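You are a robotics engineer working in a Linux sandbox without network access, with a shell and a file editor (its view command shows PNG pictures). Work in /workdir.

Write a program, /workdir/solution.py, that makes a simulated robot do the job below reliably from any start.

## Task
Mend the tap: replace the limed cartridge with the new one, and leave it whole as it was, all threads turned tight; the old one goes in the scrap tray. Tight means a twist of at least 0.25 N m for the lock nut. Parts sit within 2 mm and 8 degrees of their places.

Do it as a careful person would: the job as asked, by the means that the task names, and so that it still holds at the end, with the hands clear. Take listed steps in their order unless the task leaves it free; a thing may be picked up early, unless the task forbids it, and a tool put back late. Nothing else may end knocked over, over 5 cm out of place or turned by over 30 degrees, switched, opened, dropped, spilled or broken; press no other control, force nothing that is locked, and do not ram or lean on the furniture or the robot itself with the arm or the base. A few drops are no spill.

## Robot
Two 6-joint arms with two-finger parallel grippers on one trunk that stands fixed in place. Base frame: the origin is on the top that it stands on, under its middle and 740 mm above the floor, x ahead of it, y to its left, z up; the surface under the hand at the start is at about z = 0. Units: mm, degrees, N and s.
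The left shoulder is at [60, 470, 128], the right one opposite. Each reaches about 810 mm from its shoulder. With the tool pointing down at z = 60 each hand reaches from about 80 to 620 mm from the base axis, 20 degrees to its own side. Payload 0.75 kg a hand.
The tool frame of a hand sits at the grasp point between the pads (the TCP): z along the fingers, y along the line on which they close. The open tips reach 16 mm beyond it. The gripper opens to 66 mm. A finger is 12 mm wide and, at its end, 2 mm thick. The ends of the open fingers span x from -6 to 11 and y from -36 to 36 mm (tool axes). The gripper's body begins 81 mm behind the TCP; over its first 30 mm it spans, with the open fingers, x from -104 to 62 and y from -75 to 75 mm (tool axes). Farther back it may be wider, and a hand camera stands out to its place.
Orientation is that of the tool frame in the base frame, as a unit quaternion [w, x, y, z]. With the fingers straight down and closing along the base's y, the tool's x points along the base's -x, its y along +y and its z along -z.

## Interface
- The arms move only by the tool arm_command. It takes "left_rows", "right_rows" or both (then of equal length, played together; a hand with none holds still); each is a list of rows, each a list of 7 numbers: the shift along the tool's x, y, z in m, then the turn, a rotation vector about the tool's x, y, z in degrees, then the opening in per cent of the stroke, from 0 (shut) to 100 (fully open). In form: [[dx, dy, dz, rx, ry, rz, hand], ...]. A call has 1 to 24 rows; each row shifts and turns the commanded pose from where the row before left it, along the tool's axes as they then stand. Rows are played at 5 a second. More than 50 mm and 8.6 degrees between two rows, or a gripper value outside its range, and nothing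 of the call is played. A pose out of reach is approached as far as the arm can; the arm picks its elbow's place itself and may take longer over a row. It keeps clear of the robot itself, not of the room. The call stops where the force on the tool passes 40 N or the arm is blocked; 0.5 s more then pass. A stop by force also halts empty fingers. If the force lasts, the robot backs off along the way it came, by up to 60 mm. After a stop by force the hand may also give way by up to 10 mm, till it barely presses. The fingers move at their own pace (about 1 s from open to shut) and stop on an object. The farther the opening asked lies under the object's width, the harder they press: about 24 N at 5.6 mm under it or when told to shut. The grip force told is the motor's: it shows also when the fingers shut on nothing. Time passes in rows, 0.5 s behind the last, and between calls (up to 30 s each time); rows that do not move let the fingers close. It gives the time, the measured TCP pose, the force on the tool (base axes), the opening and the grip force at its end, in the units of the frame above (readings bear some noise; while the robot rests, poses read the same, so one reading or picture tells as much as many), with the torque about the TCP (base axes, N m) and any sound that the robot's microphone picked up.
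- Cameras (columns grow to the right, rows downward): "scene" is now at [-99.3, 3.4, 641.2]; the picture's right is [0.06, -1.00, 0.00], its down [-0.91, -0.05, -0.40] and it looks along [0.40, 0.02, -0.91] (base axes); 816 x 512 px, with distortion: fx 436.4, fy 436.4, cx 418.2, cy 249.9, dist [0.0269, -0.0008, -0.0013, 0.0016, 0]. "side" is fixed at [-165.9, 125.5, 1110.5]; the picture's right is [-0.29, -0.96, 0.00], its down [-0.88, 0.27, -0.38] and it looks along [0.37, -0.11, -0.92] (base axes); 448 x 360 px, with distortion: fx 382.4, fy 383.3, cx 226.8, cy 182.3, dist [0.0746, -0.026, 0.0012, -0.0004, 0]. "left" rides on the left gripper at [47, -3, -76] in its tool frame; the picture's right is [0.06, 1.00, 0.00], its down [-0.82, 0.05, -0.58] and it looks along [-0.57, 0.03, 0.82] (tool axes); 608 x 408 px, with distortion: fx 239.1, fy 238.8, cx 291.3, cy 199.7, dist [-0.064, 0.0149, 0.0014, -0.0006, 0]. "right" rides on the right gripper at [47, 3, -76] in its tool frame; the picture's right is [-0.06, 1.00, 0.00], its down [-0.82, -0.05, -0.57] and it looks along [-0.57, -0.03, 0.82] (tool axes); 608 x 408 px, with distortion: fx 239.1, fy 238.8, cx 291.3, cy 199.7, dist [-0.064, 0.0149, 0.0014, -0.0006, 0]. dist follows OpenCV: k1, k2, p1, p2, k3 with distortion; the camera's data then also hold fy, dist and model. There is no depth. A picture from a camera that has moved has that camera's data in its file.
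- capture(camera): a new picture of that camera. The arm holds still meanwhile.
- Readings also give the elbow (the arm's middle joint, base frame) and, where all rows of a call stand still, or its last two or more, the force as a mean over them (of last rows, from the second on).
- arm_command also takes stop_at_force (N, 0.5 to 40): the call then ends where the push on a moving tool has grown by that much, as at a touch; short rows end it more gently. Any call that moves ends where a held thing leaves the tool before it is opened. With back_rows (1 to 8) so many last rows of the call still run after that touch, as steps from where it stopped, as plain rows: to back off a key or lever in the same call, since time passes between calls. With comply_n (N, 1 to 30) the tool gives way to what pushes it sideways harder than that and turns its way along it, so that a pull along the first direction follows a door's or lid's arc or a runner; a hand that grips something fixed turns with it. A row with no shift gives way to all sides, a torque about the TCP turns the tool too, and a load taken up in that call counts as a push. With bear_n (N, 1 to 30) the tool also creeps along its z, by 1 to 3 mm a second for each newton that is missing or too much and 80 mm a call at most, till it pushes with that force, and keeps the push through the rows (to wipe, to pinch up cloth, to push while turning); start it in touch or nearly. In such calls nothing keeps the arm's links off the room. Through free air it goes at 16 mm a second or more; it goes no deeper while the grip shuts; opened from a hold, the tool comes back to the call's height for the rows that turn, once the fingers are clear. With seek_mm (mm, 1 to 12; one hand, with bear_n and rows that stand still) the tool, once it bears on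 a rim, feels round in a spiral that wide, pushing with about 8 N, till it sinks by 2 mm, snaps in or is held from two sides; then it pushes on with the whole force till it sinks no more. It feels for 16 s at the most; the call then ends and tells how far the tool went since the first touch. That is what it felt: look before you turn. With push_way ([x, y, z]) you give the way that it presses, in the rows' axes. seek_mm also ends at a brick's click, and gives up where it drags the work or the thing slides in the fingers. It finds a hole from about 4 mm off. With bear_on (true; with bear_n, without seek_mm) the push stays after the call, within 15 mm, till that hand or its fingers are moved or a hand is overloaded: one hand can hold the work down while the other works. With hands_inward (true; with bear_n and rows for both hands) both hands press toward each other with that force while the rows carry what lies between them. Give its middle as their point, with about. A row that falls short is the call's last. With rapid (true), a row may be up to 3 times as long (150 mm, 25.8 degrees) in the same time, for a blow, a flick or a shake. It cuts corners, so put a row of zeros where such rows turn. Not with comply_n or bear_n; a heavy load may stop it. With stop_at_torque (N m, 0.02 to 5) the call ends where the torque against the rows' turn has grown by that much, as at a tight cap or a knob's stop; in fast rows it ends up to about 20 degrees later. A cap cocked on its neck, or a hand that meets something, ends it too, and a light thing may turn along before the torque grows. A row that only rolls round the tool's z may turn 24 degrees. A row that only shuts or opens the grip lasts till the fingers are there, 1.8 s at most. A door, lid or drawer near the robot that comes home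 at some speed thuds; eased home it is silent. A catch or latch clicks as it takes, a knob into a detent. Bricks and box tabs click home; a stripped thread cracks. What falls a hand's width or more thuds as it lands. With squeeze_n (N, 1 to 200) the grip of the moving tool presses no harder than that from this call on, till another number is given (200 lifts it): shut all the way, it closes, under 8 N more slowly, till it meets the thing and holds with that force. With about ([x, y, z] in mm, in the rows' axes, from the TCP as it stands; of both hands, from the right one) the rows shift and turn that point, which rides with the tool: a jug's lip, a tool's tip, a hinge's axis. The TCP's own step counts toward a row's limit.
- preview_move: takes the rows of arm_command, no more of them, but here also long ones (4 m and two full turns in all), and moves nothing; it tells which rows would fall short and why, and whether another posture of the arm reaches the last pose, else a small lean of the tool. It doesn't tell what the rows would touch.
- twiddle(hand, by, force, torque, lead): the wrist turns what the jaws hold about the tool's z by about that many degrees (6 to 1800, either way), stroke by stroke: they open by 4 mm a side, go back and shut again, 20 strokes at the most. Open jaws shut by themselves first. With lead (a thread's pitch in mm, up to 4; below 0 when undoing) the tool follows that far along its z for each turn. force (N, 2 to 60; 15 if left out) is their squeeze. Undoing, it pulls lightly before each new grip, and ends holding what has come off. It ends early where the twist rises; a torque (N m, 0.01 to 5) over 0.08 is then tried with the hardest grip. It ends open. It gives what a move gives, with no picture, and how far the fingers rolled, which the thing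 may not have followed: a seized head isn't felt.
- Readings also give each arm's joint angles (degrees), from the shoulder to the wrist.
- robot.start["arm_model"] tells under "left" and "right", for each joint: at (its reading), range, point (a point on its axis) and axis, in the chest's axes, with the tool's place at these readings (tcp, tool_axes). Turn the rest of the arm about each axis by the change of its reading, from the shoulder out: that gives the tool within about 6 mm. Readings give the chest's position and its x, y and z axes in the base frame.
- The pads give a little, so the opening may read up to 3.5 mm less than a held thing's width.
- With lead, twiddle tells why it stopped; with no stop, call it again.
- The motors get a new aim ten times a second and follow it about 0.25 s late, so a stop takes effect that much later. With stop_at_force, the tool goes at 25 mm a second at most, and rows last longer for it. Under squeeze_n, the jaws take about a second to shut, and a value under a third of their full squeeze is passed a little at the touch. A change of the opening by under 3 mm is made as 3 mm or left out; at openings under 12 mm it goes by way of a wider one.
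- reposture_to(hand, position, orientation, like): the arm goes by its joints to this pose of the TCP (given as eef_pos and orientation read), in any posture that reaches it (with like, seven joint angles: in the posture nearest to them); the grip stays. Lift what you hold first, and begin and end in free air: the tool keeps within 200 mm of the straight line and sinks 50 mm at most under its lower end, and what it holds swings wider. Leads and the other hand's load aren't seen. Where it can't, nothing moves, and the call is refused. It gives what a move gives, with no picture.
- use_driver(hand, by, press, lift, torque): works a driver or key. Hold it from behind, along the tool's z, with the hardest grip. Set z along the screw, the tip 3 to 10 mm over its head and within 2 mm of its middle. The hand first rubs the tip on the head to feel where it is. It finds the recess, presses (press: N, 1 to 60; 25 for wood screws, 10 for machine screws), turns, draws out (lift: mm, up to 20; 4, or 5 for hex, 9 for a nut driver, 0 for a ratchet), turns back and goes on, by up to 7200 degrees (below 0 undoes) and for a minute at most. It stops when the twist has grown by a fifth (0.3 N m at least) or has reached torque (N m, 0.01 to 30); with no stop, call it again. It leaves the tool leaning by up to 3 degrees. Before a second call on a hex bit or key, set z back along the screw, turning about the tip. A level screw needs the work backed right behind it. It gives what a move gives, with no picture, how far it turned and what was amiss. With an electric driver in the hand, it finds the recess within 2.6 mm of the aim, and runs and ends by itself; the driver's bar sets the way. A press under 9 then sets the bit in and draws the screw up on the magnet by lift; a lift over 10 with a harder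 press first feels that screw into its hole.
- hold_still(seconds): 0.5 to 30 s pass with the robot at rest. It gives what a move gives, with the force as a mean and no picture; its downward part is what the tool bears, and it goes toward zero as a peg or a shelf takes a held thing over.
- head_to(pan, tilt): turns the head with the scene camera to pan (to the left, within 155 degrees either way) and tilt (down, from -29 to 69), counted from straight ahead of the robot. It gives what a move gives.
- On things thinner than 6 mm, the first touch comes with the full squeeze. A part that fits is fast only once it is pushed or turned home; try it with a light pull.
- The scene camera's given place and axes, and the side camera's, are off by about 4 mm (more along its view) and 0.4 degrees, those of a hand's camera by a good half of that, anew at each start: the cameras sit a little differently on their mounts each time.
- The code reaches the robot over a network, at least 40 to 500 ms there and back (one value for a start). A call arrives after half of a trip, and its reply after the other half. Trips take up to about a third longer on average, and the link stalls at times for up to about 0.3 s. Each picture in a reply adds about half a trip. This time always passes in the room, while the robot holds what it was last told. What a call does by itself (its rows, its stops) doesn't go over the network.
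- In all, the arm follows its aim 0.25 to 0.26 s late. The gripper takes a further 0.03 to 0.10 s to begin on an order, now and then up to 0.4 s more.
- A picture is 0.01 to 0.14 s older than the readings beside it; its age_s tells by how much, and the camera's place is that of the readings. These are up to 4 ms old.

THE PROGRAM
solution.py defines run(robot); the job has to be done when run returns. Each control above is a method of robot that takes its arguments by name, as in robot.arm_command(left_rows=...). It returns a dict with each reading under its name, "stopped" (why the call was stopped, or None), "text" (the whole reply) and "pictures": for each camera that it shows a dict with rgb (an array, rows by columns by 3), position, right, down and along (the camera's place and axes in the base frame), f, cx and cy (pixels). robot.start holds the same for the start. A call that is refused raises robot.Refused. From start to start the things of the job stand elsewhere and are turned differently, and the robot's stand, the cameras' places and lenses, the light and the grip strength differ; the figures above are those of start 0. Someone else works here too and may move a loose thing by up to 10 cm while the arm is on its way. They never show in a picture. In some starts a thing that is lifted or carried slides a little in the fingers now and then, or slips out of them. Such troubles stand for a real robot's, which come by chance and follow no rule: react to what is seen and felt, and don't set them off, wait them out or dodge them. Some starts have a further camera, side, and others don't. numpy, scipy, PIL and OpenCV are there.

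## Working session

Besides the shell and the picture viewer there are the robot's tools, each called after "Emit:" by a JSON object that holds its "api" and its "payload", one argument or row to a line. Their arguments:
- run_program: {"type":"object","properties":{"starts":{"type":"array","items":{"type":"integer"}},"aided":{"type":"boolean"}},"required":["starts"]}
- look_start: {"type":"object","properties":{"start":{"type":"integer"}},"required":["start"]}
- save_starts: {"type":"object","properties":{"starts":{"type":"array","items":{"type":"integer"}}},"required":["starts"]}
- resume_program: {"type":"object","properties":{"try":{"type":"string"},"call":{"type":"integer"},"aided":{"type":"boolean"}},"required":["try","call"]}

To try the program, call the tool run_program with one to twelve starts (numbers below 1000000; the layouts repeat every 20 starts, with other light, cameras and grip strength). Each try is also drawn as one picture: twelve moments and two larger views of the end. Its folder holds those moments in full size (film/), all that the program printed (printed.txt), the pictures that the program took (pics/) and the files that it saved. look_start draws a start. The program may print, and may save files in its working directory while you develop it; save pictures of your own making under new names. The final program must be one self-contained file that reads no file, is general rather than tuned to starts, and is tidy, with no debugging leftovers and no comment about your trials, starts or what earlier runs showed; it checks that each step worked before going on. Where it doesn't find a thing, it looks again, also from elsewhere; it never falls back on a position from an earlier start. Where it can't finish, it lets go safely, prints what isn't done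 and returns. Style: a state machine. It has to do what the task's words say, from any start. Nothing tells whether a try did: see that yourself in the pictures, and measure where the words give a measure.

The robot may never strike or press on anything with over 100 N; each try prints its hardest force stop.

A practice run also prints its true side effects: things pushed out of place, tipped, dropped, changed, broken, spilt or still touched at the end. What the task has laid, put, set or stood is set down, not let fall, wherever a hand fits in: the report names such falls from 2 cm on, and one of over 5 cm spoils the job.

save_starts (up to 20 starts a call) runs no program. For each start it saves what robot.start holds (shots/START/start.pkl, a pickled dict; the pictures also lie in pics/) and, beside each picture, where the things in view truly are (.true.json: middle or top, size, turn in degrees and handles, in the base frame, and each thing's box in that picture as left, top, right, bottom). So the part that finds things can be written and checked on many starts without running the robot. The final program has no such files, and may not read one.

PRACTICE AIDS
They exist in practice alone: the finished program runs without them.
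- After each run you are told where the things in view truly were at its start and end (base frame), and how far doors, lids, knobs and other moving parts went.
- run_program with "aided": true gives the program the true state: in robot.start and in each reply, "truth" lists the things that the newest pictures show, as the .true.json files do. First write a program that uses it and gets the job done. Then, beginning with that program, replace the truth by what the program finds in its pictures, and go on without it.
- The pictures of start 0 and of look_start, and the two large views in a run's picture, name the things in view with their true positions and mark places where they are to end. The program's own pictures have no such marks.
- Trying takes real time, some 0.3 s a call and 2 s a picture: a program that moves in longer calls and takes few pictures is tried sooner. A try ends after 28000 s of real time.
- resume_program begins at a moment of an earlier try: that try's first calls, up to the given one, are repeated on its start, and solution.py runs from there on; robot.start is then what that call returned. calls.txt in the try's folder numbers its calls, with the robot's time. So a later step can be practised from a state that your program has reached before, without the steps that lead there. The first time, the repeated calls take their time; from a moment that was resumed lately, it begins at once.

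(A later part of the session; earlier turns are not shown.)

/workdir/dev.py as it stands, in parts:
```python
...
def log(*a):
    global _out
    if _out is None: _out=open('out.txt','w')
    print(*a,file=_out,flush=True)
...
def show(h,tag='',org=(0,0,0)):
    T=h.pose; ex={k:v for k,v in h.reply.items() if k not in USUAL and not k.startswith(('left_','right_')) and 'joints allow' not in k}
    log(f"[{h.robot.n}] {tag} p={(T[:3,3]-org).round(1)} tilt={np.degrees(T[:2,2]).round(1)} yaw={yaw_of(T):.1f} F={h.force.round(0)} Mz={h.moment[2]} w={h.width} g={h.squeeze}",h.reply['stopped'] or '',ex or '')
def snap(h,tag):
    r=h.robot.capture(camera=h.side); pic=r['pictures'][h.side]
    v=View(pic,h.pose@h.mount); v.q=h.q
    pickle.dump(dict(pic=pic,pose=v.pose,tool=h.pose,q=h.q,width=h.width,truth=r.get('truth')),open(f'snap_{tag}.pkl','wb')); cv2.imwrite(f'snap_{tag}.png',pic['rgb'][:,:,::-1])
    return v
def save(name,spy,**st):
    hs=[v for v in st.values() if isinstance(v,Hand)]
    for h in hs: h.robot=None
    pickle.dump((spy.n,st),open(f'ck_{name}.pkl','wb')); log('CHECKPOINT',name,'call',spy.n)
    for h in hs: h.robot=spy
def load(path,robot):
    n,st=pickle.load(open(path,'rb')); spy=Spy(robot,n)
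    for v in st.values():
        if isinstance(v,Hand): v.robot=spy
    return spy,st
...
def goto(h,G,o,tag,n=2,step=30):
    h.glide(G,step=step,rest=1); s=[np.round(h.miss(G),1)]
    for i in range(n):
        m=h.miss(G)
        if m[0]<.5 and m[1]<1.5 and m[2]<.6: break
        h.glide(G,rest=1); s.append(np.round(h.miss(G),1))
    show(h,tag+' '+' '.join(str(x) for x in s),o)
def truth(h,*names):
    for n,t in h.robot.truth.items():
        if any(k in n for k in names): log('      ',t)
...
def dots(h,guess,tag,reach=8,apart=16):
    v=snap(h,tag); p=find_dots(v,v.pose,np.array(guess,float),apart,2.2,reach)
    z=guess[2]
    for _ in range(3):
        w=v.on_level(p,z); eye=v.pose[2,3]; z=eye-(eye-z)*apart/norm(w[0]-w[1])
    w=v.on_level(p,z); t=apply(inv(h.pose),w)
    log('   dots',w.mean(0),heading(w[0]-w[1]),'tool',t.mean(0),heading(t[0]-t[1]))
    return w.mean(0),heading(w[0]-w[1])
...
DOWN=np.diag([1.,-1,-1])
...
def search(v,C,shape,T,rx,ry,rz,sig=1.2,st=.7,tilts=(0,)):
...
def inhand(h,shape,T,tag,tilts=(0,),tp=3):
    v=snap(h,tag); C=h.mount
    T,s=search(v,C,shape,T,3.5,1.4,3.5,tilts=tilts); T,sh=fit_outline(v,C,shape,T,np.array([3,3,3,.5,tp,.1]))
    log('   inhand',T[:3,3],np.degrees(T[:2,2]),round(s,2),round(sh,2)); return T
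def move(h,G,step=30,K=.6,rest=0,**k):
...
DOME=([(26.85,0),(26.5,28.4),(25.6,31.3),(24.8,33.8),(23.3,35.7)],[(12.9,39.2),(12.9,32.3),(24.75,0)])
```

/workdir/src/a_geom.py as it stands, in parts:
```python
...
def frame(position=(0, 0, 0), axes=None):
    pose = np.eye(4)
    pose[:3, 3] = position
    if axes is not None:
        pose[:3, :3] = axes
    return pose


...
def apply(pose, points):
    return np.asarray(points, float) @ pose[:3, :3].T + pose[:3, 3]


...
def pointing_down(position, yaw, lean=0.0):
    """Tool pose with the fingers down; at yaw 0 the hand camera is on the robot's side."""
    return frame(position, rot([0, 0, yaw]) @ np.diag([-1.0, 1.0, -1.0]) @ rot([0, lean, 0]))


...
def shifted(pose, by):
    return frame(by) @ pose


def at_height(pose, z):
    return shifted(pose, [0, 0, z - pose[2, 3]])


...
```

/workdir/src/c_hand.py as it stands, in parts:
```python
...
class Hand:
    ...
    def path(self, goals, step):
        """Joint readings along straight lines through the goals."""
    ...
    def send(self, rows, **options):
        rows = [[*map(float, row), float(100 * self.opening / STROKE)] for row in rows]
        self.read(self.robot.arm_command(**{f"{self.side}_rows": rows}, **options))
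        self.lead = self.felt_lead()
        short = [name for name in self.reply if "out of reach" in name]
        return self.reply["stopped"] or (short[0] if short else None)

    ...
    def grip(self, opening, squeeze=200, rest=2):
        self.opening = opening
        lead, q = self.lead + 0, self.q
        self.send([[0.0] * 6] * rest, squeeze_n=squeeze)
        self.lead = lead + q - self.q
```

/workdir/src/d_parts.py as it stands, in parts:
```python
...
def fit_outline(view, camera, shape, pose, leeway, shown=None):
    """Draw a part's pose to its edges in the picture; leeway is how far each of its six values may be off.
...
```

View /workdir/start0/pics/000_scene.png

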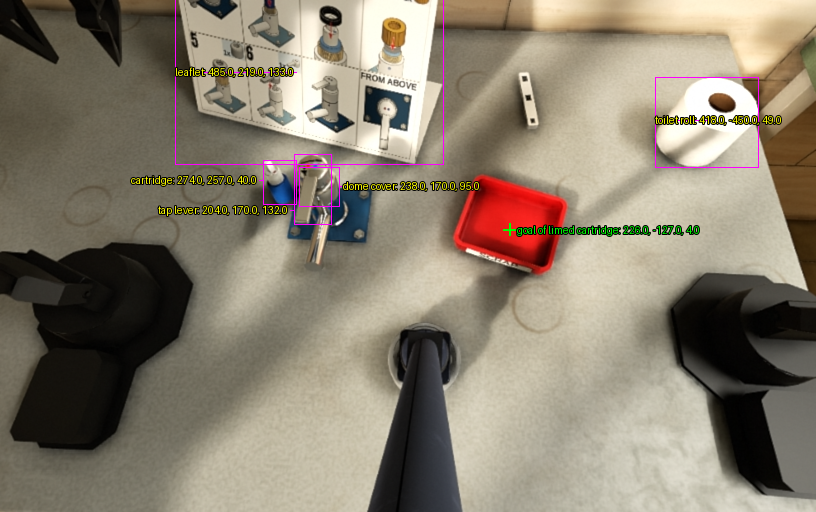

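```bash
cd /workdir && ls runs runs/019_start12 && tail -40 runs/019_start12/out.txt && cat shots/12/pics/*scene*.true.json | head -80
```

```text
runs:
002_start12
003_start12
003_start16
003_start3
004_start12
005_start12
006_start12
006_start4
006_start6
007_start12
008_start12
009_start12
010_start12
011_start12
012_start12
013_start12
014_start12
015_start12
016_start12
017_start12
018_start12
019_start12

runs/019_start12:
calls.txt
ck_nuton.pkl
ck_nuttight.pkl
film
film.png
out.txt
pics
printed.txt
snap_k0.pkl
snap_k0.png
snap_k1.pkl
snap_k1.png
snap_k2.pkl
snap_k2.png
snap_k3.pkl
snap_k3.png
snap_k4.pkl
snap_k4.png
snap_nh1.pkl
snap_nh1.png
snap_nh2.pkl
snap_nh2.png
snap_nh3.pkl
snap_nh3.png
snap_t.pkl
snap_t.png
solution.py
       {'name': 'lock nut', 'centre': [239.0, 119.0, 104.0], 'size': [48.0, 48.0, 30.0], 'yaw': -56.0, 'tilt': 1, 'foot_top_z': [88.0, 119.0]}
[388] bear p=[  1.   -0.6 102.1] tilt=[-0.2  0.4] yaw=179.9 F=[ 2. -2. -0.] Mz=-0.06 w=46.5 g=33.0  
       {'name': 'lock nut', 'centre': [238.0, 120.0, 101.0], 'size': [48.0, 48.0, 30.0], 'yaw': -56.0, 'tilt': 2, 'foot_top_z': [85.0, 117.0]}
       {'name': 'lock nut', 'centre': [238.0, 120.0, 97.0], 'size': [48.0, 48.0, 30.0], 'yaw': -56.0, 'tilt': 0, 'foot_top_z': [82.0, 112.0]}
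[391] open p=[ -1.2   3.3 101.8] tilt=[-0.9  1.6] yaw=179.9 F=[-1.  2.  0.] Mz=-0.06 w=61.6 g=0.1  
CHECKPOINT nuton call 391
[394] back p=[  0.2  -1.  103.7] tilt=[-0.  0.] yaw=50.0 F=[ 2. -5.  0.] Mz=-0.06 w=61.6 g=0.0  
[395] shut p=[  0.4  -0.5 104.4] tilt=[-0.1 -0.1] yaw=50.4 F=[ 1. -4. -0.] Mz=-0.06 w=46.7 g=32.8  
[396]   turn p=[  0.2  -0.3 103.8] tilt=[ 0.1 -0.6] yaw=-12.9 F=[-1.  1.  1.] Mz=0.13 w=46.7 g=32.7  
[397]   turn p=[  0.6   0.1 103.2] tilt=[ 0.1 -0.6] yaw=-76.8 F=[ 0. -0.  8.] Mz=0.1 w=46.5 g=32.0  
[398]   turn p=[  1.1  -0.1 102.7] tilt=[ 0.1 -0.9] yaw=-140.7 F=[ 0. -2.  1.] Mz=0.09 w=46.5 g=32.2  
[399]   turn p=[  1.2  -0.9 102.1] tilt=[ 0.2 -1.1] yaw=155.4 F=[-2.  2.  5.] Mz=0.14 w=46.5 g=32.3  
       {'name': 'lock nut', 'centre': [238.0, 120.0, 96.0], 'size': [48.0, 48.0, 30.0], 'yaw': 52.0, 'tilt': 0, 'foot_top_z': [81.0, 111.0]}
[404] back p=[-0.2 -1.  99.9] tilt=[-0.1  0.2] yaw=49.8 F=[ 3. -5.  1.] Mz=-0.09 w=61.6 g=0.1  
[405] shut p=[ 0.3 -0.8 99.8] tilt=[0.1 0.2] yaw=49.9 F=[ 5. -7.  0.] Mz=0.0 w=47.1 g=33.5  
[406]   turn p=[ 0.3 -0.8 99.5] tilt=[ 0.2 -0.3] yaw=-13.4 F=[ 1. -1.  5.] Mz=0.11 w=47.1 g=32.1  
[407]   turn p=[ 0.6 -0.4 98.9] tilt=[ 0.2 -0.3] yaw=-77.2 F=[ 2. -1.  6.] Mz=0.1 w=47.1 g=32.8  
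[408]   turn p=[ 0.7 -0.4 98.3] tilt=[ 0.2 -0.4] yaw=-141.2 F=[ 1. -1.  7.] Mz=0.09 w=47.1 g=33.2  
[409]   turn p=[ 0.5 -0.7 97.9] tilt=[ 0.3 -0.5] yaw=154.6 F=[ 2. -1.  1.] Mz=0.09 w=47.1 g=32.9  
       {'name': 'lock nut', 'centre': [238.0, 120.0, 95.0], 'size': [48.0, 48.0, 30.0], 'yaw': 158.0, 'tilt': 0, 'foot_top_z': [80.0, 110.0]}
[414] back p=[ 0.1 -0.6 96.7] tilt=[-0.1  0.2] yaw=49.8 F=[ 3. -5.  0.] Mz=-0.06 w=62.1 g=0.2  
[415] shut p=[ 0.7 -0.3 96.1] tilt=[ 0.1 -0. ] yaw=50.2 F=[ 2. -4. -1.] Mz=-0.05 w=46.9 g=32.4  
[416]   turn p=[ 0.9 -0.4 95.6] tilt=[ 0.1 -0.6] yaw=-12.9 F=[ 0. -1.  6.] Mz=0.11 w=46.9 g=32.0  
[417]   turn p=[ 0.7 -0.9 95.1] tilt=[ 0.  -0.9] yaw=-77.0 F=[ 0. -1.  5.] Mz=0.1 w=46.9 g=32.7  
[418]   turn p=[ 0.2 -0.7 94.7] tilt=[ 0.  -0.8] yaw=-140.9 F=[-0. -2.  8.] Mz=0.11 w=46.7 g=31.9  
[419]   turn p=[ 0.3 -0.4 94. ] tilt=[ 0.1 -0.8] yaw=155.0 F=[-1. -1.  3.] Mz=0.14 w=46.5 g=31.6  
       {'name': 'lock nut', 'centre': [238.0, 120.0, 94.0], 'size': [48.0, 48.0, 30.0], 'yaw': -101.0, 'tilt': 0, 'foot_top_z': [79.0, 109.0]}
[424] back p=[ 0.7 -1.1 94.6] tilt=[ 0.2 -0.2] yaw=50.2 F=[1. 0. 1.] Mz=-0.06 w=61.6 g=0.1  
[425] shut p=[ 0.2 -0.9 94.4] tilt=[ 0.2 -0.1] yaw=50.2 F=[ 1. -1.  4.] Mz=-0.08 w=46.7 g=32.5  
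[426]   turn p=[-0.  -0.3 93.9] tilt=[ 0.1 -0. ] yaw=-13.0 F=[0. 2. 1.] Mz=0.11 w=46.7 g=32.1  
[427]   turn p=[ 0.4  0.2 93.5] tilt=[0.2 0. ] yaw=-77.0 F=[1. 1. 9.] Mz=0.12 w=46.5 g=31.9  
[428]   turn p=[ 1.3 -0.1 93.2] tilt=[ 0.3 -0.2] yaw=-141.1 F=[ 0. -0.  4.] Mz=0.08 w=46.5 g=32.6  
[429]   turn p=[ 1.1 -1.2 92.9] tilt=[ 0.3 -0.4] yaw=154.8 F=[ 1. -1.  5.] Mz=0.15 w=46.5 g=32.1  
       {'name': 'lock nut', 'centre': [238.0, 120.0, 93.0], 'size': [48.0, 48.0, 30.0], 'yaw': 6.0, 'tilt': 0, 'foot_top_z': [78.0, 108.0]}
[434] back p=[-0.8 -0.5 91.9] tilt=[-0.3  0.3] yaw=49.8 F=[ 2. -6. -0.] Mz=-0.09 w=61.6 g=0.1  
[435] shut p=[ 0.8 -0.2 91.9] tilt=[0.1 0.2] yaw=50.4 F=[ 2. -4. -0.] Mz=-0.14 w=47.1 g=32.5  
[436]   turn p=[ 1.1 -0.7 91.5] tilt=[ 0.2 -0.6] yaw=-12.6 F=[ 1. -4.  7.] Mz=0.14 w=47.3 g=32.8  
[437]   turn p=[ 0.5 -0.2 90.8] tilt=[-0.1 -0.8] yaw=-56.3 F=[-0.  1. -1.] Mz=-0.31 w=46.7 g=31.0 stopped in row 7 (left hand): the torque grew by the amount asked; the commanded pose is now the measured one {'stopped in row 7 (left hand)': 'the torque grew by the amount asked; the commanded pose is now the measured one'}
       {'name': 'lock nut', 'centre': [238.0, 120.0, 93.0], 'size': [48.0, 48.0, 30.0], 'yaw': -87.0, 'tilt': 0, 'foot_top_z': [78.0, 108.0]}
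CHECKPOINT nuttight call 438
{"time_s": 0.0, "things": [{"name": "cartridge", "centre": [82.0, 215.0, 40.0], "size": [35.0, 35.0, 80.0], "yaw": 89.0, "tilt": 0, "foot_top_z": [0.0, 80.0], "box": [277, 311, 303, 334]}, {"name": "dome cover", "centre": [238.0, 120.0, 95.0], "size": [54.0, 54.0, 38.0], "yaw": -90.0, "tilt": 0, "foot_top_z": [76.0, 115.0], "box": [315, 213, 348, 244]}, {"name": "tap lever", "centre": [204.0, 120.0, 132.0], "size": [44.0, 111.0, 33.0], "yaw": -90.0, "tilt": 3, "foot_top_z": [112.0, 151.0], "box": [314, 205, 341, 260]}, {"name": "scrap tray", "top": [168.0, -110.0, 4.0], "size": [136.0, 116.0], "yaw": -97.0}, {"name": "toilet roll", "centre": [418.0, -500.0, 49.0], "size": [110.0, 95.0, 98.0], "yaw": -11.0, "tilt": 0, "foot_top_z": [0.0, 98.0], "box": [569, 108, 639, 173]}, {"name": "leaflet", "centre": [507.0, 131.0, 133.0], "size": [420.0, 193.0, 265.0], "yaw": -102.0, "tilt": 0, "foot_top_z": [0.0, 265.0], "box": [197, 23, 423, 191]}, {"name": "airer arm", "centre": [498.0, -220.0, 6.0], "size": [127.0, 19.0, 11.0], "yaw": 6.0, "tilt": 0, "foot_top_z": [0.0, 11.0], "box": [463, 122, 485, 162]}]}
```

```bash
cd /workdir && cat > solution.py <<'E'
import sys; sys.path.insert(0,'/workdir')
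from dev import *
def run(robot):
    spy,st=load('/workdir/runs/019_start12/ck_nuttight.pkl',robot); h,tap=st['h'],st['tap']; o=tap[:3,3]
    def turn(by,n):
        for j in range(n):
            h.send([[0,0,0,0,0,by],[0]*6]); show(h,f'  turn {by}',o)
        snap(h,'t'); truth(h,'nut')
    turn(-1,8)
    turn(1,14)
    turn(-1,16)
    turn(1,24)
    turn(3,12)
E
```

```text
(no output)
```

Emit:
{"api": "resume_program", "payload": {
  "try": "019_start12",
  "call": 438,
  "aided": true
}}

```text
start 12: the program ran to its end; ended at 706 s after 79 calls; force stops 0; side effects: mx nut is still touched; picture: runs/020_start12/film.png
truly, at the start (base frame, mm): cartridge middle [82.0, 215.0, 40.0], turned 89.0 degrees; dome cover middle [238.0, 120.0, 95.0], turned -90.0 degrees; tap lever middle [204.0, 120.0, 132.0], turned -90.0 degrees; scrap tray top [168.0, -110.0, 4.0], turned -97.0 degrees; toilet roll middle [418.0, -500.0, 49.0], turned -11.0 degrees; leaflet middle [507.0, 131.0, 133.0], turned -102.0 degrees; airer arm middle [498.0, -220.0, 6.0], turned 6.0 degrees
truly, at the end (base frame, mm): cartridge middle [238.0, 120.0, 93.0], turned -91.0 degrees; dome cover middle [299.0, 329.0, 19.0], turned -89.0 degrees; tap lever middle [265.0, 250.0, 17.0], turned -91.0 degrees; lock nut middle [238.0, 120.0, 93.0], turned -88.0 degrees; limed cartridge middle [258.0, 11.0, 40.0], turned -89.0 degrees; scrap tray top [168.0, -110.0, 4.0], turned -97.0 degrees; leaflet middle [507.0, 131.0, 133.0], turned -102.0 degrees; scrap tray middle [168.0, -110.0, 15.0], turned -97.0 degrees; toilet roll middle [418.0, -500.0, 49.0], turned -11.0 degrees; airer arm middle [498.0, -220.0, 6.0], turned 6.0 degrees
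```

```bash
cd /workdir && cat runs/020_start12/out.txt | cut -c1-260
```

```text
[439]   turn -1 p=[ 0.5 -0.1 90.8] tilt=[-0.1 -0.7] yaw=-55.2 F=[-1.  2.  0.] Mz=-0.38 w=46.5 g=30.6  
[440]   turn -1 p=[ 0.3 -0.  90.8] tilt=[-0.1 -0.7] yaw=-54.8 F=[ 1. -0. -0.] Mz=-0.43 w=46.5 g=30.4  
[441]   turn -1 p=[ 0.6 -0.4 90.9] tilt=[-0.  -0.8] yaw=-53.6 F=[-0.  1.  1.] Mz=-0.43 w=46.5 g=30.5  
[442]   turn -1 p=[ 0.6 -0.1 90.9] tilt=[ 0.  -0.7] yaw=-52.7 F=[ 0.  2. -1.] Mz=-0.44 w=46.5 g=30.6  
[443]   turn -1 p=[ 0.7 -0.4 90.9] tilt=[ 0.1 -0.8] yaw=-51.9 F=[1. 1. 0.] Mz=-0.57 w=46.5 g=30.1  
[444]   turn -1 p=[ 0.4 -0.1 90.9] tilt=[ 0.1 -0.6] yaw=-50.7 F=[ 0.  2. -0.] Mz=-0.56 w=46.5 g=30.2  
[445]   turn -1 p=[ 0.4  0.  90.9] tilt=[ 0.1 -0.6] yaw=-50.0 F=[0. 1. 1.] Mz=-0.63 w=46.5 g=30.9  
[446]   turn -1 p=[ 0.4  0.  90.9] tilt=[ 0.1 -0.6] yaw=-49.1 F=[0. 0. 1.] Mz=-0.61 w=46.5 g=31.1  
       {'name': 'lock nut', 'centre': [238.0, 120.0, 93.0], 'size': [48.0, 48.0, 30.0], 'yaw': -86.0, 'tilt': 0, 'foot_top_z': [78.0, 108.0]}
[448]   turn 1 p=[ 0.4 -0.  90.9] tilt=[ 0.1 -0.6] yaw=-49.0 F=[-0.  1.  2.] Mz=-0.27 w=46.5 g=30.4  
[449]   turn 1 p=[ 0.6 -0.  90.9] tilt=[ 0.  -0.7] yaw=-49.1 F=[-0. -0. -0.] Mz=0.19 w=46.5 g=30.7  
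[450]   turn 1 p=[ 0.6 -0.1 90.9] tilt=[ 0.  -0.7] yaw=-49.5 F=[ 1. -1.  2.] Mz=0.18 w=46.5 g=30.4  
[451]   turn 1 p=[ 0.7 -0.3 90.9] tilt=[ 0.1 -0.7] yaw=-49.9 F=[-1.  0. -1.] Mz=0.37 w=46.5 g=30.7  
[452]   turn 1 p=[ 0.7 -0.3 90.9] tilt=[ 0.  -0.7] yaw=-51.2 F=[-1.  0.  0.] Mz=0.43 w=46.5 g=30.6  
[453]   turn 1 p=[ 0.7 -0.3 90.9] tilt=[ 0.  -0.7] yaw=-51.9 F=[-2.  2.  0.] Mz=0.51 w=46.5 g=30.7  
[454]   turn 1 p=[ 0.7 -0.4 90.9] tilt=[ 0.  -0.7] yaw=-53.1 F=[-2. -1. -0.] Mz=0.55 w=46.5 g=30.2  
[455]   turn 1 p=[ 0.6 -0.3 90.9] tilt=[ 0.  -0.7] yaw=-53.6 F=[-0.  0.  0.] Mz=0.55 w=46.5 g=30.5  
[456]   turn 1 p=[ 0.6 -0.2 90.9] tilt=[ 0.  -0.7] yaw=-54.8 F=[-1.  0.  0.] Mz=0.58 w=46.5 g=30.7  
[457]   turn 1 p=[ 0.4  0.  90.9] tilt=[-0.  -0.6] yaw=-55.8 F=[-1.  0.  0.] Mz=0.61 w=46.5 g=30.6  
[458]   turn 1 p=[ 0.1  0.2 90.9] tilt=[-0.1 -0.6] yaw=-56.7 F=[-2. -1.  1.] Mz=0.66 w=46.5 g=30.9  
[459]   turn 1 p=[ 0.4  0.  90.9] tilt=[-0.2 -0.7] yaw=-57.8 F=[-1.  0.  2.] Mz=0.67 w=46.7 g=31.2  
[460]   turn 1 p=[ 0.2  0.3 90.9] tilt=[-0.3 -0.7] yaw=-58.9 F=[-3.  3.  0.] Mz=0.61 w=46.7 g=31.3  
[461]   turn 1 p=[-0.1  0.5 91.1] tilt=[-0.4 -0.6] yaw=-59.8 F=[-2.  3.  0.] Mz=0.65 w=46.9 g=32.0  
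       {'name': 'lock nut', 'centre': [238.0, 120.0, 93.0], 'size': [48.0, 48.0, 30.0], 'yaw': -87.0, 'tilt': 0, 'foot_top_z': [78.0, 108.0]}
[463]   turn -1 p=[-0.1  0.5 91.1] tilt=[-0.4 -0.6] yaw=-60.0 F=[-2.  1.  4.] Mz=0.18 w=46.9 g=31.8  
[464]   turn -1 p=[-0.1  0.4 91. ] tilt=[-0.3 -0.6] yaw=-59.9 F=[-1.  1.  5.] Mz=-0.1 w=46.9 g=31.5  
[465]   turn -1 p=[ 0.1  0.1 91.1] tilt=[-0.3 -0.8] yaw=-59.0 F=[-0.  1.  4.] Mz=-0.19 w=46.7 g=31.5  
[466]   turn -1 p=[ 0.   0.1 91.1] tilt=[-0.  -0.6] yaw=-58.0 F=[-1.  3.  0.] Mz=-0.2 w=46.7 g=31.3  
[467]   turn -1 p=[ 0.2 -0.1 90.9] tilt=[-0.  -0.7] yaw=-57.3 F=[-1.  3.  3.] Mz=-0.21 w=46.7 g=30.9  
[468]   turn -1 p=[ 0.4 -0.3 90.9] tilt=[ 0.  -0.8] yaw=-56.3 F=[-0.  2.  1.] Mz=-0.26 w=46.5 g=30.7  
[469]   turn -1 p=[ 0.4 -0.3 91. ] tilt=[ 0.  -0.8] yaw=-55.2 F=[ 0.  1. -0.] Mz=-0.36 w=46.5 g=30.6  
[470]   turn -1 p=[ 0.3 -0.3 90.9] tilt=[ 0.  -0.8] yaw=-54.6 F=[-1.  2. -0.] Mz=-0.39 w=46.5 g=30.4  
[471]   turn -1 p=[ 0.4 -0.3 90.9] tilt=[ 0.  -0.8] yaw=-53.7 F=[-1.  2. -0.] Mz=-0.42 w=46.5 g=30.4  
[472]   turn -1 p=[ 0.4 -0.3 91. ] tilt=[ 0.1 -0.7] yaw=-52.6 F=[0. 2. 0.] Mz=-0.49 w=46.5 g=30.3  
[473]   turn -1 p=[ 0.5 -0.4 91. ] tilt=[ 0.1 -0.7] yaw=-52.0 F=[ 1. -1.  3.] Mz=-0.48 w=46.5 g=31.0  
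[474]   turn -1 p=[ 0.4 -0.4 91. ] tilt=[ 0.2 -0.7] yaw=-50.9 F=[0. 1. 0.] Mz=-0.59 w=46.5 g=30.1  
[475]   turn -1 p=[ 0.6 -0.4 91. ] tilt=[ 0.2 -0.7] yaw=-50.0 F=[ 2. -1.  4.] Mz=-0.64 w=46.5 g=30.9  
[476]   turn -1 p=[ 0.6 -0.5 90.9] tilt=[ 0.3 -0.7] yaw=-49.2 F=[ 1. -0.  3.] Mz=-0.61 w=46.5 g=30.9  
[477]   turn -1 p=[ 0.7 -0.5 90.9] tilt=[ 0.3 -0.7] yaw=-48.2 F=[ 0. -2.  4.] Mz=-0.58 w=46.5 g=30.8  
[478]   turn -1 p=[ 0.6 -0.5 90.9] tilt=[ 0.3 -0.7] yaw=-47.1 F=[ 1. -0.  4.] Mz=-0.56 w=46.5 g=30.4  
       {'name': 'lock nut', 'centre': [238.0, 120.0, 93.0], 'size': [48.0, 48.0, 30.0], 'yaw': -83.0, 'tilt': 0, 'foot_top_z': [78.0, 108.0]}
[480]   turn 1 p=[ 0.6 -0.5 90.9] tilt=[ 0.3 -0.7] yaw=-46.9 F=[ 0.  2. -0.] Mz=-0.13 w=46.5 g=31.1  
[481]   turn 1 p=[ 0.6 -0.5 90.9] tilt=[ 0.3 -0.7] yaw=-46.9 F=[-1.  4. -1.] Mz=0.19 w=46.5 g=31.1  
[482]   turn 1 p=[ 0.7 -0.5 90.9] tilt=[ 0.2 -0.8] yaw=-47.8 F=[-1.  1.  0.] Mz=0.37 w=46.5 g=31.0  
[483]   turn 1 p=[ 0.7 -0.6 91. ] tilt=[ 0.1 -0.8] yaw=-48.4 F=[0. 1. 0.] Mz=0.38 w=46.5 g=30.0  
[484]   turn 1 p=[ 0.4 -0.2 91. ] tilt=[-0.  -0.8] yaw=-49.5 F=[-2.  3.  1.] Mz=0.44 w=46.5 g=30.4  
[485]   turn 1 p=[ 0.4 -0.4 91. ] tilt=[-0.  -0.8] yaw=-49.7 F=[-1.  2.  1.] Mz=0.46 w=46.5 g=29.8  
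[486]   turn 1 p=[ 0.5 -0.4 91. ] tilt=[-0.  -0.8] yaw=-50.9 F=[-2.  1. -0.] Mz=0.49 w=46.5 g=30.6  
[487]   turn 1 p=[ 0.5 -0.5 91. ] tilt=[-0.  -0.8] yaw=-52.0 F=[-1. -1.  1.] Mz=0.6 w=46.5 g=30.7  
[488]   turn 1 p=[ 0.5 -0.5 91. ] tilt=[-0.  -0.8] yaw=-52.6 F=[-2.  0.  2.] Mz=0.63 w=46.5 g=30.4  
[489]   turn 1 p=[ 0.4 -0.4 91. ] tilt=[-0.1 -0.8] yaw=-53.5 F=[-2. -0.  2.] Mz=0.63 w=46.5 g=30.5  
[490]   turn 1 p=[ 0.4 -0.4 91. ] tilt=[-0.1 -0.9] yaw=-54.5 F=[-2.  1.  0.] Mz=0.65 w=46.5 g=30.7  
[491]   turn 1 p=[ 0.3 -0.4 90.9] tilt=[-0.1 -0.8] yaw=-55.6 F=[-1. -0.  2.] Mz=0.7 w=46.5 g=31.3  
[492]   turn 1 p=[ 0.2 -0.2 90.9] tilt=[-0.2 -0.8] yaw=-56.5 F=[-0. -1.  0.] Mz=0.71 w=46.7 g=31.3  
[493]   turn 1 p=[ 0.2 -0.  90.9] tilt=[-0.2 -0.8] yaw=-57.6 F=[-1. -1. -0.] Mz=0.71 w=46.7 g=31.2  
[494]   turn 1 p=[ 0.   0.3 90.9] tilt=[-0.3 -0.7] yaw=-58.5 F=[-2.  1. -0.] Mz=0.59 w=46.7 g=31.2  
[495]   turn 1 p=[ 0.1  0.6 90.9] tilt=[-0.3 -0.6] yaw=-59.5 F=[-2.  3.  2.] Mz=0.61 w=46.9 g=31.6  
[496]   turn 1 p=[ 0.   0.8 90.9] tilt=[-0.4 -0.5] yaw=-60.6 F=[-3.  4. -0.] Mz=0.57 w=46.9 g=32.1  
[497]   turn 1 p=[-0.   1.  90.9] tilt=[-0.5 -0.6] yaw=-61.7 F=[-3.  2.  3.] Mz=0.64 w=46.9 g=32.5  
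[498]   turn 1 p=[-0.1  1.  90.9] tilt=[-0.5 -0.6] yaw=-62.5 F=[-2.  2.  6.] Mz=0.72 w=47.1 g=31.9  
[499]   turn 1 p=[-0.2  1.3 90.8] tilt=[-0.5 -0.5] yaw=-63.3 F=[-3.  1.  6.] Mz=0.69 w=47.1 g=32.5  
[500]   turn 1 p=[-0.4  1.8 91. ] tilt=[-0.5 -0.5] yaw=-65.1 F=[-4.  4.  8.] Mz=0.44 w=46.9 g=31.7  
[501]   turn 1 p=[-0.5  2.3 90.9] tilt=[-0.5 -0.4] yaw=-66.0 F=[-2.  5.  6.] Mz=0.39 w=46.7 g=30.9  
[502]   turn 1 p=[-0.7  2.5 90.9] tilt=[-0.4 -0.3] yaw=-66.9 F=[-3.  5.  6.] Mz=0.46 w=46.7 g=31.1  
[503]   turn 1 p=[-0.8  2.9 90.8] tilt=[-0.5 -0.2] yaw=-68.2 F=[-4.  6.  5.] Mz=0.49 w=46.5 g=30.8  
       {'name': 'lock nut', 'centre': [238.0, 120.0, 93.0], 'size': [48.0, 48.0, 30.0], 'yaw': -87.0, 'tilt': 0, 'foot_top_z': [78.0, 108.0]}
[505]   turn 3 p=[-0.9  3.9 90.6] tilt=[-0.5  0.2] yaw=-70.9 F=[-4.  7.  3.] Mz=0.54 w=46.4 g=29.2  
[506]   turn 3 p=[-1.   5.  90.9] tilt=[-0.6  0.3] yaw=-73.6 F=[-5.  8.  6.] Mz=0.69 w=46.4 g=30.1  
[507]   turn 3 p=[-0.8  5.1 91. ] tilt=[-0.6  0.3] yaw=-77.4 F=[-4.  9.  5.] Mz=0.24 w=46.5 g=30.6  
[508]   turn 3 p=[-0.4  4.  90.8] tilt=[-0.5  0.1] yaw=-80.1 F=[-4.  7.  3.] Mz=0.29 w=46.5 g=30.7  
[509]   turn 3 p=[-0.   3.2 90.8] tilt=[-0.5 -0.2] yaw=-82.7 F=[-2.  5.  3.] Mz=0.44 w=46.5 g=30.6  
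[510]   turn 3 p=[ 0.2  2.8 90.7] tilt=[-0.4 -0.3] yaw=-85.6 F=[-3.  4.  3.] Mz=0.57 w=46.7 g=31.6  
[511]   turn 3 p=[ 0.7  3.9 90.7] tilt=[-0.3 -0. ] yaw=-89.1 F=[-4.  7.  5.] Mz=0.4 w=46.4 g=30.0  
[512]   turn 3 p=[ 1.   4.6 90.5] tilt=[-0.4  0.1] yaw=-92.0 F=[-2.  6.  5.] Mz=0.48 w=46.2 g=29.1  
[513]   turn 3 p=[ 1.2  5.2 90.5] tilt=[-0.4  0.2] yaw=-94.5 F=[-2.  5.  5.] Mz=0.56 w=46.2 g=29.1  
[514]   turn 3 p=[ 1.5  5.8 90.3] tilt=[-0.4  0.3] yaw=-97.3 F=[-2.  7.  5.] Mz=0.64 w=46.2 g=29.3  
[515]   turn 3 p=[ 2.   6.9 90.3] tilt=[-0.4  0.5] yaw=-101.1 F=[-2. 10.  5.] Mz=0.15 w=45.8 g=27.8  
[516]   turn 3 p=[ 2.6  7.6 90.2] tilt=[-0.3  0.6] yaw=-103.6 F=[-1.  8.  7.] Mz=0.51 w=45.2 g=26.5  
       {'name': 'lock nut', 'centre': [238.0, 120.0, 93.0], 'size': [48.0, 48.0, 30.0], 'yaw': -88.0, 'tilt': 0, 'foot_top_z': [78.0, 108.0]}
```

```bash
cd /workdir && cat > solution.py <<'E'
import sys; sys.path.insert(0,'/workdir')
from dev import *
def run(robot):
    spy,st=load('/workdir/runs/019_start12/ck_nuttight.pkl',robot); h,tap=st['h'],st['tap']; o=tap[:3,3]
    P=lambda x,y,z,yaw,lean=0: tap@pointing_down([x,y,z],yaw,lean)
    def turn(by,n):
        for j in range(n):
            h.send([[0,0,0,0,0,by],[0]*6]); show(h,f'  turn {by}',o)
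            if j%4==3: snap(h,'t'); truth(h,'nut')
    turn(-3,16)
    turn(3,20)
    h.grip(66,rest=2); show(h,'open',o)
    move(h,at_height(h.pose,200)); move(h,P(0,0,200,-180)); show(h,'up',o); snap(h,'up'); truth(h,'nut','cart')
    dots(h,[238,121,115.5],'d0')
    G=shifted(P(0,0,110,-180),np.array([299,329,0])-o); goto(h,G,o,'overdome'); snap(h,'dome0'); truth(h,'dome')
    G=shifted(P(0,0,80,-180),np.array([299,329,0])-o); goto(h,G,o,'overdome'); snap(h,'dome1'); truth(h,'dome')
    save('overdome',spy,h=h,tap=tap)
E
```

```text
(no output)
```

Emit:
{"api": "resume_program", "payload": {
  "try": "019_start12",
  "call": 438,
  "aided": true
}}

```text
start 12: the program ran to its end; ended at 685 s after 58 calls; force stops 0; side effects: none; picture: runs/021_start12/film.png
truly, at the start (base frame, mm): cartridge middle [82.0, 215.0, 40.0], turned 89.0 degrees; dome cover middle [238.0, 120.0, 95.0], turned -90.0 degrees; tap lever middle [204.0, 120.0, 132.0], turned -90.0 degrees; scrap tray top [168.0, -110.0, 4.0], turned -97.0 degrees; toilet roll middle [418.0, -500.0, 49.0], turned -11.0 degrees; leaflet middle [507.0, 131.0, 133.0], turned -102.0 degrees; airer arm middle [498.0, -220.0, 6.0], turned 6.0 degrees
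truly, at the end (base frame, mm): cartridge middle [238.0, 120.0, 93.0], turned -91.0 degrees; dome cover middle [299.0, 329.0, 19.0], turned -89.0 degrees; tap lever middle [265.0, 250.0, 17.0], turned -91.0 degrees; lock nut middle [238.0, 120.0, 93.0], turned -87.0 degrees; limed cartridge middle [258.0, 11.0, 40.0], turned -89.0 degrees; scrap tray top [168.0, -110.0, 4.0], turned -97.0 degrees; leaflet middle [507.0, 131.0, 133.0], turned -102.0 degrees; toilet roll middle [418.0, -500.0, 49.0], turned -11.0 degrees; airer arm middle [498.0, -220.0, 6.0], turned 6.0 degrees
```

```bash
cd /workdir && cat runs/021_start12/out.txt | cut -c1-200
```

```text
[439]   turn -3 p=[ 0.3  0.1 90.8] tilt=[-0.  -0.6] yaw=-53.7 F=[-1.  2.  0.] Mz=-0.43 w=46.5 g=30.3  
[440]   turn -3 p=[ 0.5 -0.2 90.9] tilt=[ 0.  -0.7] yaw=-51.1 F=[1. 0. 1.] Mz=-0.59 w=46.5 g=30.9  
[441]   turn -3 p=[ 0.5 -0.2 90.8] tilt=[ 0.1 -0.7] yaw=-48.1 F=[ 0. -1.  2.] Mz=-0.59 w=46.5 g=30.4  
[442]   turn -3 p=[ 0.4 -0.3 90.8] tilt=[ 0.1 -0.7] yaw=-44.7 F=[ 1. -1.  2.] Mz=-0.44 w=46.5 g=30.7  
       {'name': 'lock nut', 'centre': [238.0, 120.0, 93.0], 'size': [48.0, 48.0, 30.0], 'yaw': -81.0, 'tilt': 0, 'foot_top_z': [78.0, 108.0]}
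[444]   turn -3 p=[ 0.4 -0.2 90.8] tilt=[ 0.2 -0.6] yaw=-41.4 F=[0. 0. 0.] Mz=-0.37 w=46.5 g=30.4  
[445]   turn -3 p=[ 0.4 -0.2 90.8] tilt=[ 0.2 -0.7] yaw=-38.4 F=[ 1. -1.  2.] Mz=-0.3 w=46.5 g=30.4  
[446]   turn -3 p=[ 0.5 -0.3 90.8] tilt=[ 0.2 -0.7] yaw=-35.1 F=[ 0. -1.  2.] Mz=-0.21 w=46.5 g=31.0  
[447]   turn -3 p=[ 0.5 -0.2 90.8] tilt=[ 0.2 -0.7] yaw=-32.1 F=[ 0. -2.  2.] Mz=-0.19 w=46.5 g=31.2  
       {'name': 'lock nut', 'centre': [238.0, 120.0, 93.0], 'size': [48.0, 48.0, 30.0], 'yaw': -69.0, 'tilt': 0, 'foot_top_z': [78.0, 108.0]}
[449]   turn -3 p=[ 0.4 -0.3 90.7] tilt=[ 0.2 -0.7] yaw=-29.2 F=[-0.  0.  2.] Mz=-0.21 w=46.5 g=30.5  
[450]   turn -3 p=[ 0.4 -0.2 90.7] tilt=[ 0.2 -0.7] yaw=-25.9 F=[0. 0. 1.] Mz=-0.16 w=46.7 g=31.0  
[451]   turn -3 p=[ 0.5 -0.2 90.7] tilt=[ 0.3 -0.7] yaw=-22.9 F=[ 0. -1.  0.] Mz=-0.13 w=46.7 g=30.6  
[452]   turn -3 p=[ 0.5 -0.2 90.7] tilt=[ 0.2 -0.7] yaw=-19.8 F=[-0. -1.  1.] Mz=-0.13 w=46.7 g=31.1  
       {'name': 'lock nut', 'centre': [238.0, 120.0, 93.0], 'size': [48.0, 48.0, 30.0], 'yaw': -56.0, 'tilt': 0, 'foot_top_z': [78.0, 108.0]}
[454]   turn -3 p=[ 0.4 -0.3 90.7] tilt=[ 0.3 -0.7] yaw=-17.1 F=[ 1. -1.  1.] Mz=-0.14 w=46.7 g=30.6  
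[455]   turn -3 p=[ 0.4 -0.2 90.7] tilt=[ 0.3 -0.7] yaw=-14.1 F=[ 0. -1.  1.] Mz=-0.11 w=46.7 g=31.0  
[456]   turn -3 p=[ 0.4 -0.3 90.7] tilt=[ 0.3 -0.7] yaw=-10.9 F=[ 0. -0.  1.] Mz=-0.09 w=46.7 g=30.8  
[457]   turn -3 p=[ 0.4 -0.3 90.8] tilt=[ 0.3 -0.7] yaw=-7.9 F=[ 2. -2.  2.] Mz=-0.13 w=46.7 g=31.5  
       {'name': 'lock nut', 'centre': [238.0, 120.0, 93.0], 'size': [48.0, 48.0, 30.0], 'yaw': -44.0, 'tilt': 0, 'foot_top_z': [78.0, 108.0]}
[459]   turn 3 p=[ 0.4 -0.2 90.7] tilt=[ 0.2 -0.7] yaw=-10.2 F=[-1.  2. -0.] Mz=0.12 w=46.7 g=30.3  
[460]   turn 3 p=[ 0.4 -0.2 90.7] tilt=[ 0.2 -0.7] yaw=-13.0 F=[-0.  1. -1.] Mz=0.12 w=46.7 g=30.7  
[461]   turn 3 p=[ 0.4 -0.2 90.7] tilt=[ 0.1 -0.8] yaw=-15.6 F=[ 0. -1.  0.] Mz=0.14 w=46.7 g=31.3  
[462]   turn 3 p=[ 0.4 -0.2 90.6] tilt=[ 0.1 -0.8] yaw=-19.0 F=[-2.  1. -1.] Mz=0.09 w=46.7 g=30.8  
       {'name': 'lock nut', 'centre': [238.0, 120.0, 93.0], 'size': [48.0, 48.0, 30.0], 'yaw': -55.0, 'tilt': 0, 'foot_top_z': [78.0, 108.0]}
[464]   turn 3 p=[ 0.5 -0.3 90.7] tilt=[ 0.1 -0.8] yaw=-21.6 F=[-1.  2.  0.] Mz=0.15 w=46.5 g=30.6  
[465]   turn 3 p=[ 0.4 -0.3 90.7] tilt=[ 0.1 -0.7] yaw=-24.5 F=[-0.  2. -0.] Mz=0.17 w=46.5 g=30.9  
[466]   turn 3 p=[ 0.5 -0.3 90.8] tilt=[ 0.1 -0.7] yaw=-27.6 F=[-1.  2.  0.] Mz=0.14 w=46.7 g=30.9  
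[467]   turn 3 p=[ 0.4 -0.3 90.8] tilt=[ 0.1 -0.7] yaw=-30.8 F=[-1.  0.  0.] Mz=0.16 w=46.7 g=30.9  
       {'name': 'lock nut', 'centre': [238.0, 120.0, 93.0], 'size': [48.0, 48.0, 30.0], 'yaw': -67.0, 'tilt': 0, 'foot_top_z': [78.0, 108.0]}
[469]   turn 3 p=[ 0.5 -0.3 90.8] tilt=[ 0.  -0.7] yaw=-33.3 F=[-1. -0.  1.] Mz=0.27 w=46.5 g=30.3  
[470]   turn 3 p=[ 0.7 -0.4 90.8] tilt=[ 0.1 -0.8] yaw=-36.8 F=[-0.  1. -0.] Mz=0.24 w=46.5 g=31.4  
[471]   turn 3 p=[ 0.7 -0.4 90.8] tilt=[ 0.1 -0.8] yaw=-39.4 F=[-1. -0.  1.] Mz=0.33 w=46.5 g=30.7  
[472]   turn 3 p=[ 0.8 -0.5 90.8] tilt=[ 0.1 -0.8] yaw=-42.2 F=[-1. -1.  1.] Mz=0.37 w=46.5 g=30.3  
       {'name': 'lock nut', 'centre': [238.0, 120.0, 93.0], 'size': [48.0, 48.0, 30.0], 'yaw': -77.0, 'tilt': 0, 'foot_top_z': [78.0, 108.0]}
[474]   turn 3 p=[ 0.7 -0.5 90.8] tilt=[ 0.  -0.9] yaw=-45.3 F=[-1.  1. -1.] Mz=0.41 w=46.5 g=30.9  
[475]   turn 3 p=[ 0.8 -0.6 90.8] tilt=[ 0.  -0.9] yaw=-47.9 F=[-1. -1.  1.] Mz=0.47 w=46.5 g=30.5  
[476]   turn 3 p=[ 0.9 -0.7 90.8] tilt=[-0. -1.] yaw=-50.9 F=[ 0. -2.  0.] Mz=0.55 w=46.5 g=30.6  
[477]   turn 3 p=[ 0.8 -0.7 90.7] tilt=[-0. -1.] yaw=-53.7 F=[-1. -1.  2.] Mz=0.69 w=46.5 g=31.1  
       {'name': 'lock nut', 'centre': [238.0, 120.0, 93.0], 'size': [48.0, 48.0, 30.0], 'yaw': -85.0, 'tilt': 0, 'foot_top_z': [78.0, 108.0]}
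[479]   turn 3 p=[ 0.6 -0.5 90.7] tilt=[-0.2 -0.9] yaw=-56.8 F=[-0. -0.  2.] Mz=0.69 w=46.7 g=31.2  
[480]   turn 3 p=[ 0.   0.2 90.9] tilt=[-0.3 -0.7] yaw=-60.0 F=[-2.  1.  3.] Mz=0.67 w=46.9 g=31.6  
[481]   turn 3 p=[-0.1  1.1 90.9] tilt=[-0.5 -0.6] yaw=-62.2 F=[-2.  3.  3.] Mz=0.66 w=46.9 g=31.8  
[482]   turn 3 p=[-0.3  2.4 90.7] tilt=[-0.4 -0.4] yaw=-66.4 F=[-2.  4.  7.] Mz=0.47 w=46.7 g=30.6  
       {'name': 'lock nut', 'centre': [238.0, 120.0, 93.0], 'size': [48.0, 48.0, 30.0], 'yaw': -87.0, 'tilt': 0, 'foot_top_z': [78.0, 108.0]}
[484] open p=[-0.4  1.2 90.6] tilt=[-0.3 -0.8] yaw=-67.2 F=[-2.  4. -0.] Mz=0.09 w=65.7 g=0.0  
[486] up p=[  1.1  -0.1 201.9] tilt=[ 0.1 -0.4] yaw=-179.6 F=[ 1.  3. -0.] Mz=0.06 w=65.7 g=0.1  
       {'name': 'cartridge', 'centre': [238.0, 120.0, 93.0], 'size': [35.0, 35.0, 80.0], 'yaw': -91.0, 'tilt': 0, 'foot_top_z': [54.0, 133.0]}
       {'name': 'lock nut', 'centre': [238.0, 120.0, 93.0], 'size': [48.0, 48.0, 30.0], 'yaw': -87.0, 'tilt': 0, 'foot_top_z': [78.0, 108.0]}
       {'name': 'limed cartridge', 'centre': [258.0, 11.0, 40.0], 'size': [35.0, 35.0, 80.0], 'yaw': -89.0, 'tilt': 0, 'foot_top_z': [0.0, 80.0]}
   dots [238.47 121.64 115.56] 88.76178381380115 tool [-0.84 -0.71 86.36] -88.386160338542
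[491] overdome [2.4 0.3 0.8] [1.3 0.5 0.5] [0.6 1.3 0.5] p=[ 60.7 208.  108.7] tilt=[-0.2  0. ] yaw=179.4 F=[-3.  3. -1.] Mz=-0.05 w=65.7 g=0.1  
       {'name': 'dome cover', 'centre': [299.0, 329.0, 19.0], 'size': [54.0, 54.0, 38.0], 'yaw': -89.0, 'tilt': 0, 'foot_top_z': [0.0, 39.0]}
[495] overdome [1.2 0.7 0.1] [1.6 0.4 0.2] [0.1 0.9 0.2] p=[ 61.  207.4  80.9] tilt=[-0.   0.1] yaw=-180.0 F=[-2.  0. -3.] Mz=0.0 w=65.7 g=0.0  
       {'name': 'dome cover', 'centre': [299.0, 329.0, 19.0], 'size': [54.0, 54.0, 38.0], 'yaw': -89.0, 'tilt': 0, 'foot_top_z': [0.0, 39.0]}
CHECKPOINT overdome call 496
```

```bash
cd /workdir && cat > solution.py <<'E'
import sys; sys.path.insert(0,'/workdir')
from dev import *
def run(robot):
    spy,st=load('/workdir/runs/021_start12/ck_overdome.pkl',robot); h,tap=st['h'],st['tap']; o=tap[:3,3]
    P=lambda x,y,z,yaw,lean=0: tap@pointing_down([x,y,z],yaw,lean)
    ax=np.array([238.4,121.5,0])
    def lower(mid,zs,free,force=6):
        for z in zs:
            g=P(0,0,0,-180); G=shifted(g,ax+[0,0,z]-apply(g,mid))
            s=move(h,G,step=2 if z<free+10 else 5,**({'stop_at_force':force} if z<free else {})); log('  ',z,apply(h.pose,mid)-ax,h.force,'STOP' if s else '')
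            if s: return True
    v=snap(h,'d1'); T,s=search(v,v.pose,DOME,frame([299,329,0]),8,8,4); T,sh=fit_outline(v,v.pose,DOME,T,np.array([3,3,3,.5,.5,.1])); log(T[:3,3],s,sh)
    c=T[:3,3]
    G=shifted(P(0,0,0,-180),c-o)
    for z in (55,40,33): move(h,shifted(G,[0,0,z]),step=8); show(h,'down',c)
    h.grip(0,rest=3); show(h,'shut',c)
    move(h,shifted(G,[0,0,60]),step=8); move(h,shifted(G,[0,0,185])); move(h,P(0,0,185,-180)); show(h,'over',o)
    T=inhand(h,DOME,frame([0,0,33],DOWN),'dh1',tp=1); mid=apply(T,[0,0,0]); truth(h,'dome')
    save('domeover',spy,h=h,tap=tap)
    lower(mid,(140,125,116,112,109,106,103,100,96,92,88,84,81,78,75),114); snap(h,'dh2'); truth(h,'dome')
    h.grip(66,rest=2); snap(h,'dh3'); truth(h,'dome'); show(h,'open',o)
    move(h,at_height(h.pose,200),step=15); move(h,P(0,0,200,-180)); snap(h,'dh4'); truth(h,'dome')
    dots(h,[238,121,115.5],'d0'); move(h,P(0,0,160,-180)); dots(h,[238,121,115.5],'d1')
    save('domeon',spy,h=h,tap=tap)
    move(h,P(0,0,190,-180))
    c=np.array([298,250,0]); G=shifted(P(0,0,0,-180),c-o)
    move(h,shifted(G,[0,0,190]))
    for z in (150,100,70):
        move(h,shifted(G,[0,0,z])); show(h,'lev',c); dots(h,[298,250,25],f'l{z}',apart=10); truth(h,'lever')
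    save('overlever',spy,h=h,tap=tap)
E
```

```text
(no output)
```

Emit:
{"api": "resume_program", "payload": {
  "try": "021_start12",
  "call": 496,
  "aided": true
}}

```text
start 12: the program ran to its end; ended at 712 s after 31 calls; force stops 0; side effects: none; picture: runs/022_start12/film.png
truly, at the start (base frame, mm): cartridge middle [82.0, 215.0, 40.0], turned 89.0 degrees; dome cover middle [238.0, 120.0, 95.0], turned -90.0 degrees; tap lever middle [204.0, 120.0, 132.0], turned -90.0 degrees; scrap tray top [168.0, -110.0, 4.0], turned -97.0 degrees; toilet roll middle [418.0, -500.0, 49.0], turned -11.0 degrees; leaflet middle [507.0, 131.0, 133.0], turned -102.0 degrees; airer arm middle [498.0, -220.0, 6.0], turned 6.0 degrees
truly, at the end (base frame, mm): cartridge middle [238.0, 120.0, 93.0], turned -91.0 degrees; dome cover middle [238.0, 120.0, 95.0], turned -89.0 degrees; tap lever middle [265.0, 250.0, 17.0], turned -91.0 degrees; limed cartridge middle [258.0, 11.0, 40.0], turned -89.0 degrees; scrap tray top [168.0, -110.0, 4.0], turned -97.0 degrees; leaflet middle [507.0, 131.0, 133.0], turned -102.0 degrees; toilet roll middle [418.0, -500.0, 49.0], turned -11.0 degrees; scrap tray middle [168.0, -110.0, 15.0], turned -97.0 degrees; airer arm middle [498.0, -220.0, 6.0], turned 6.0 degrees
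```

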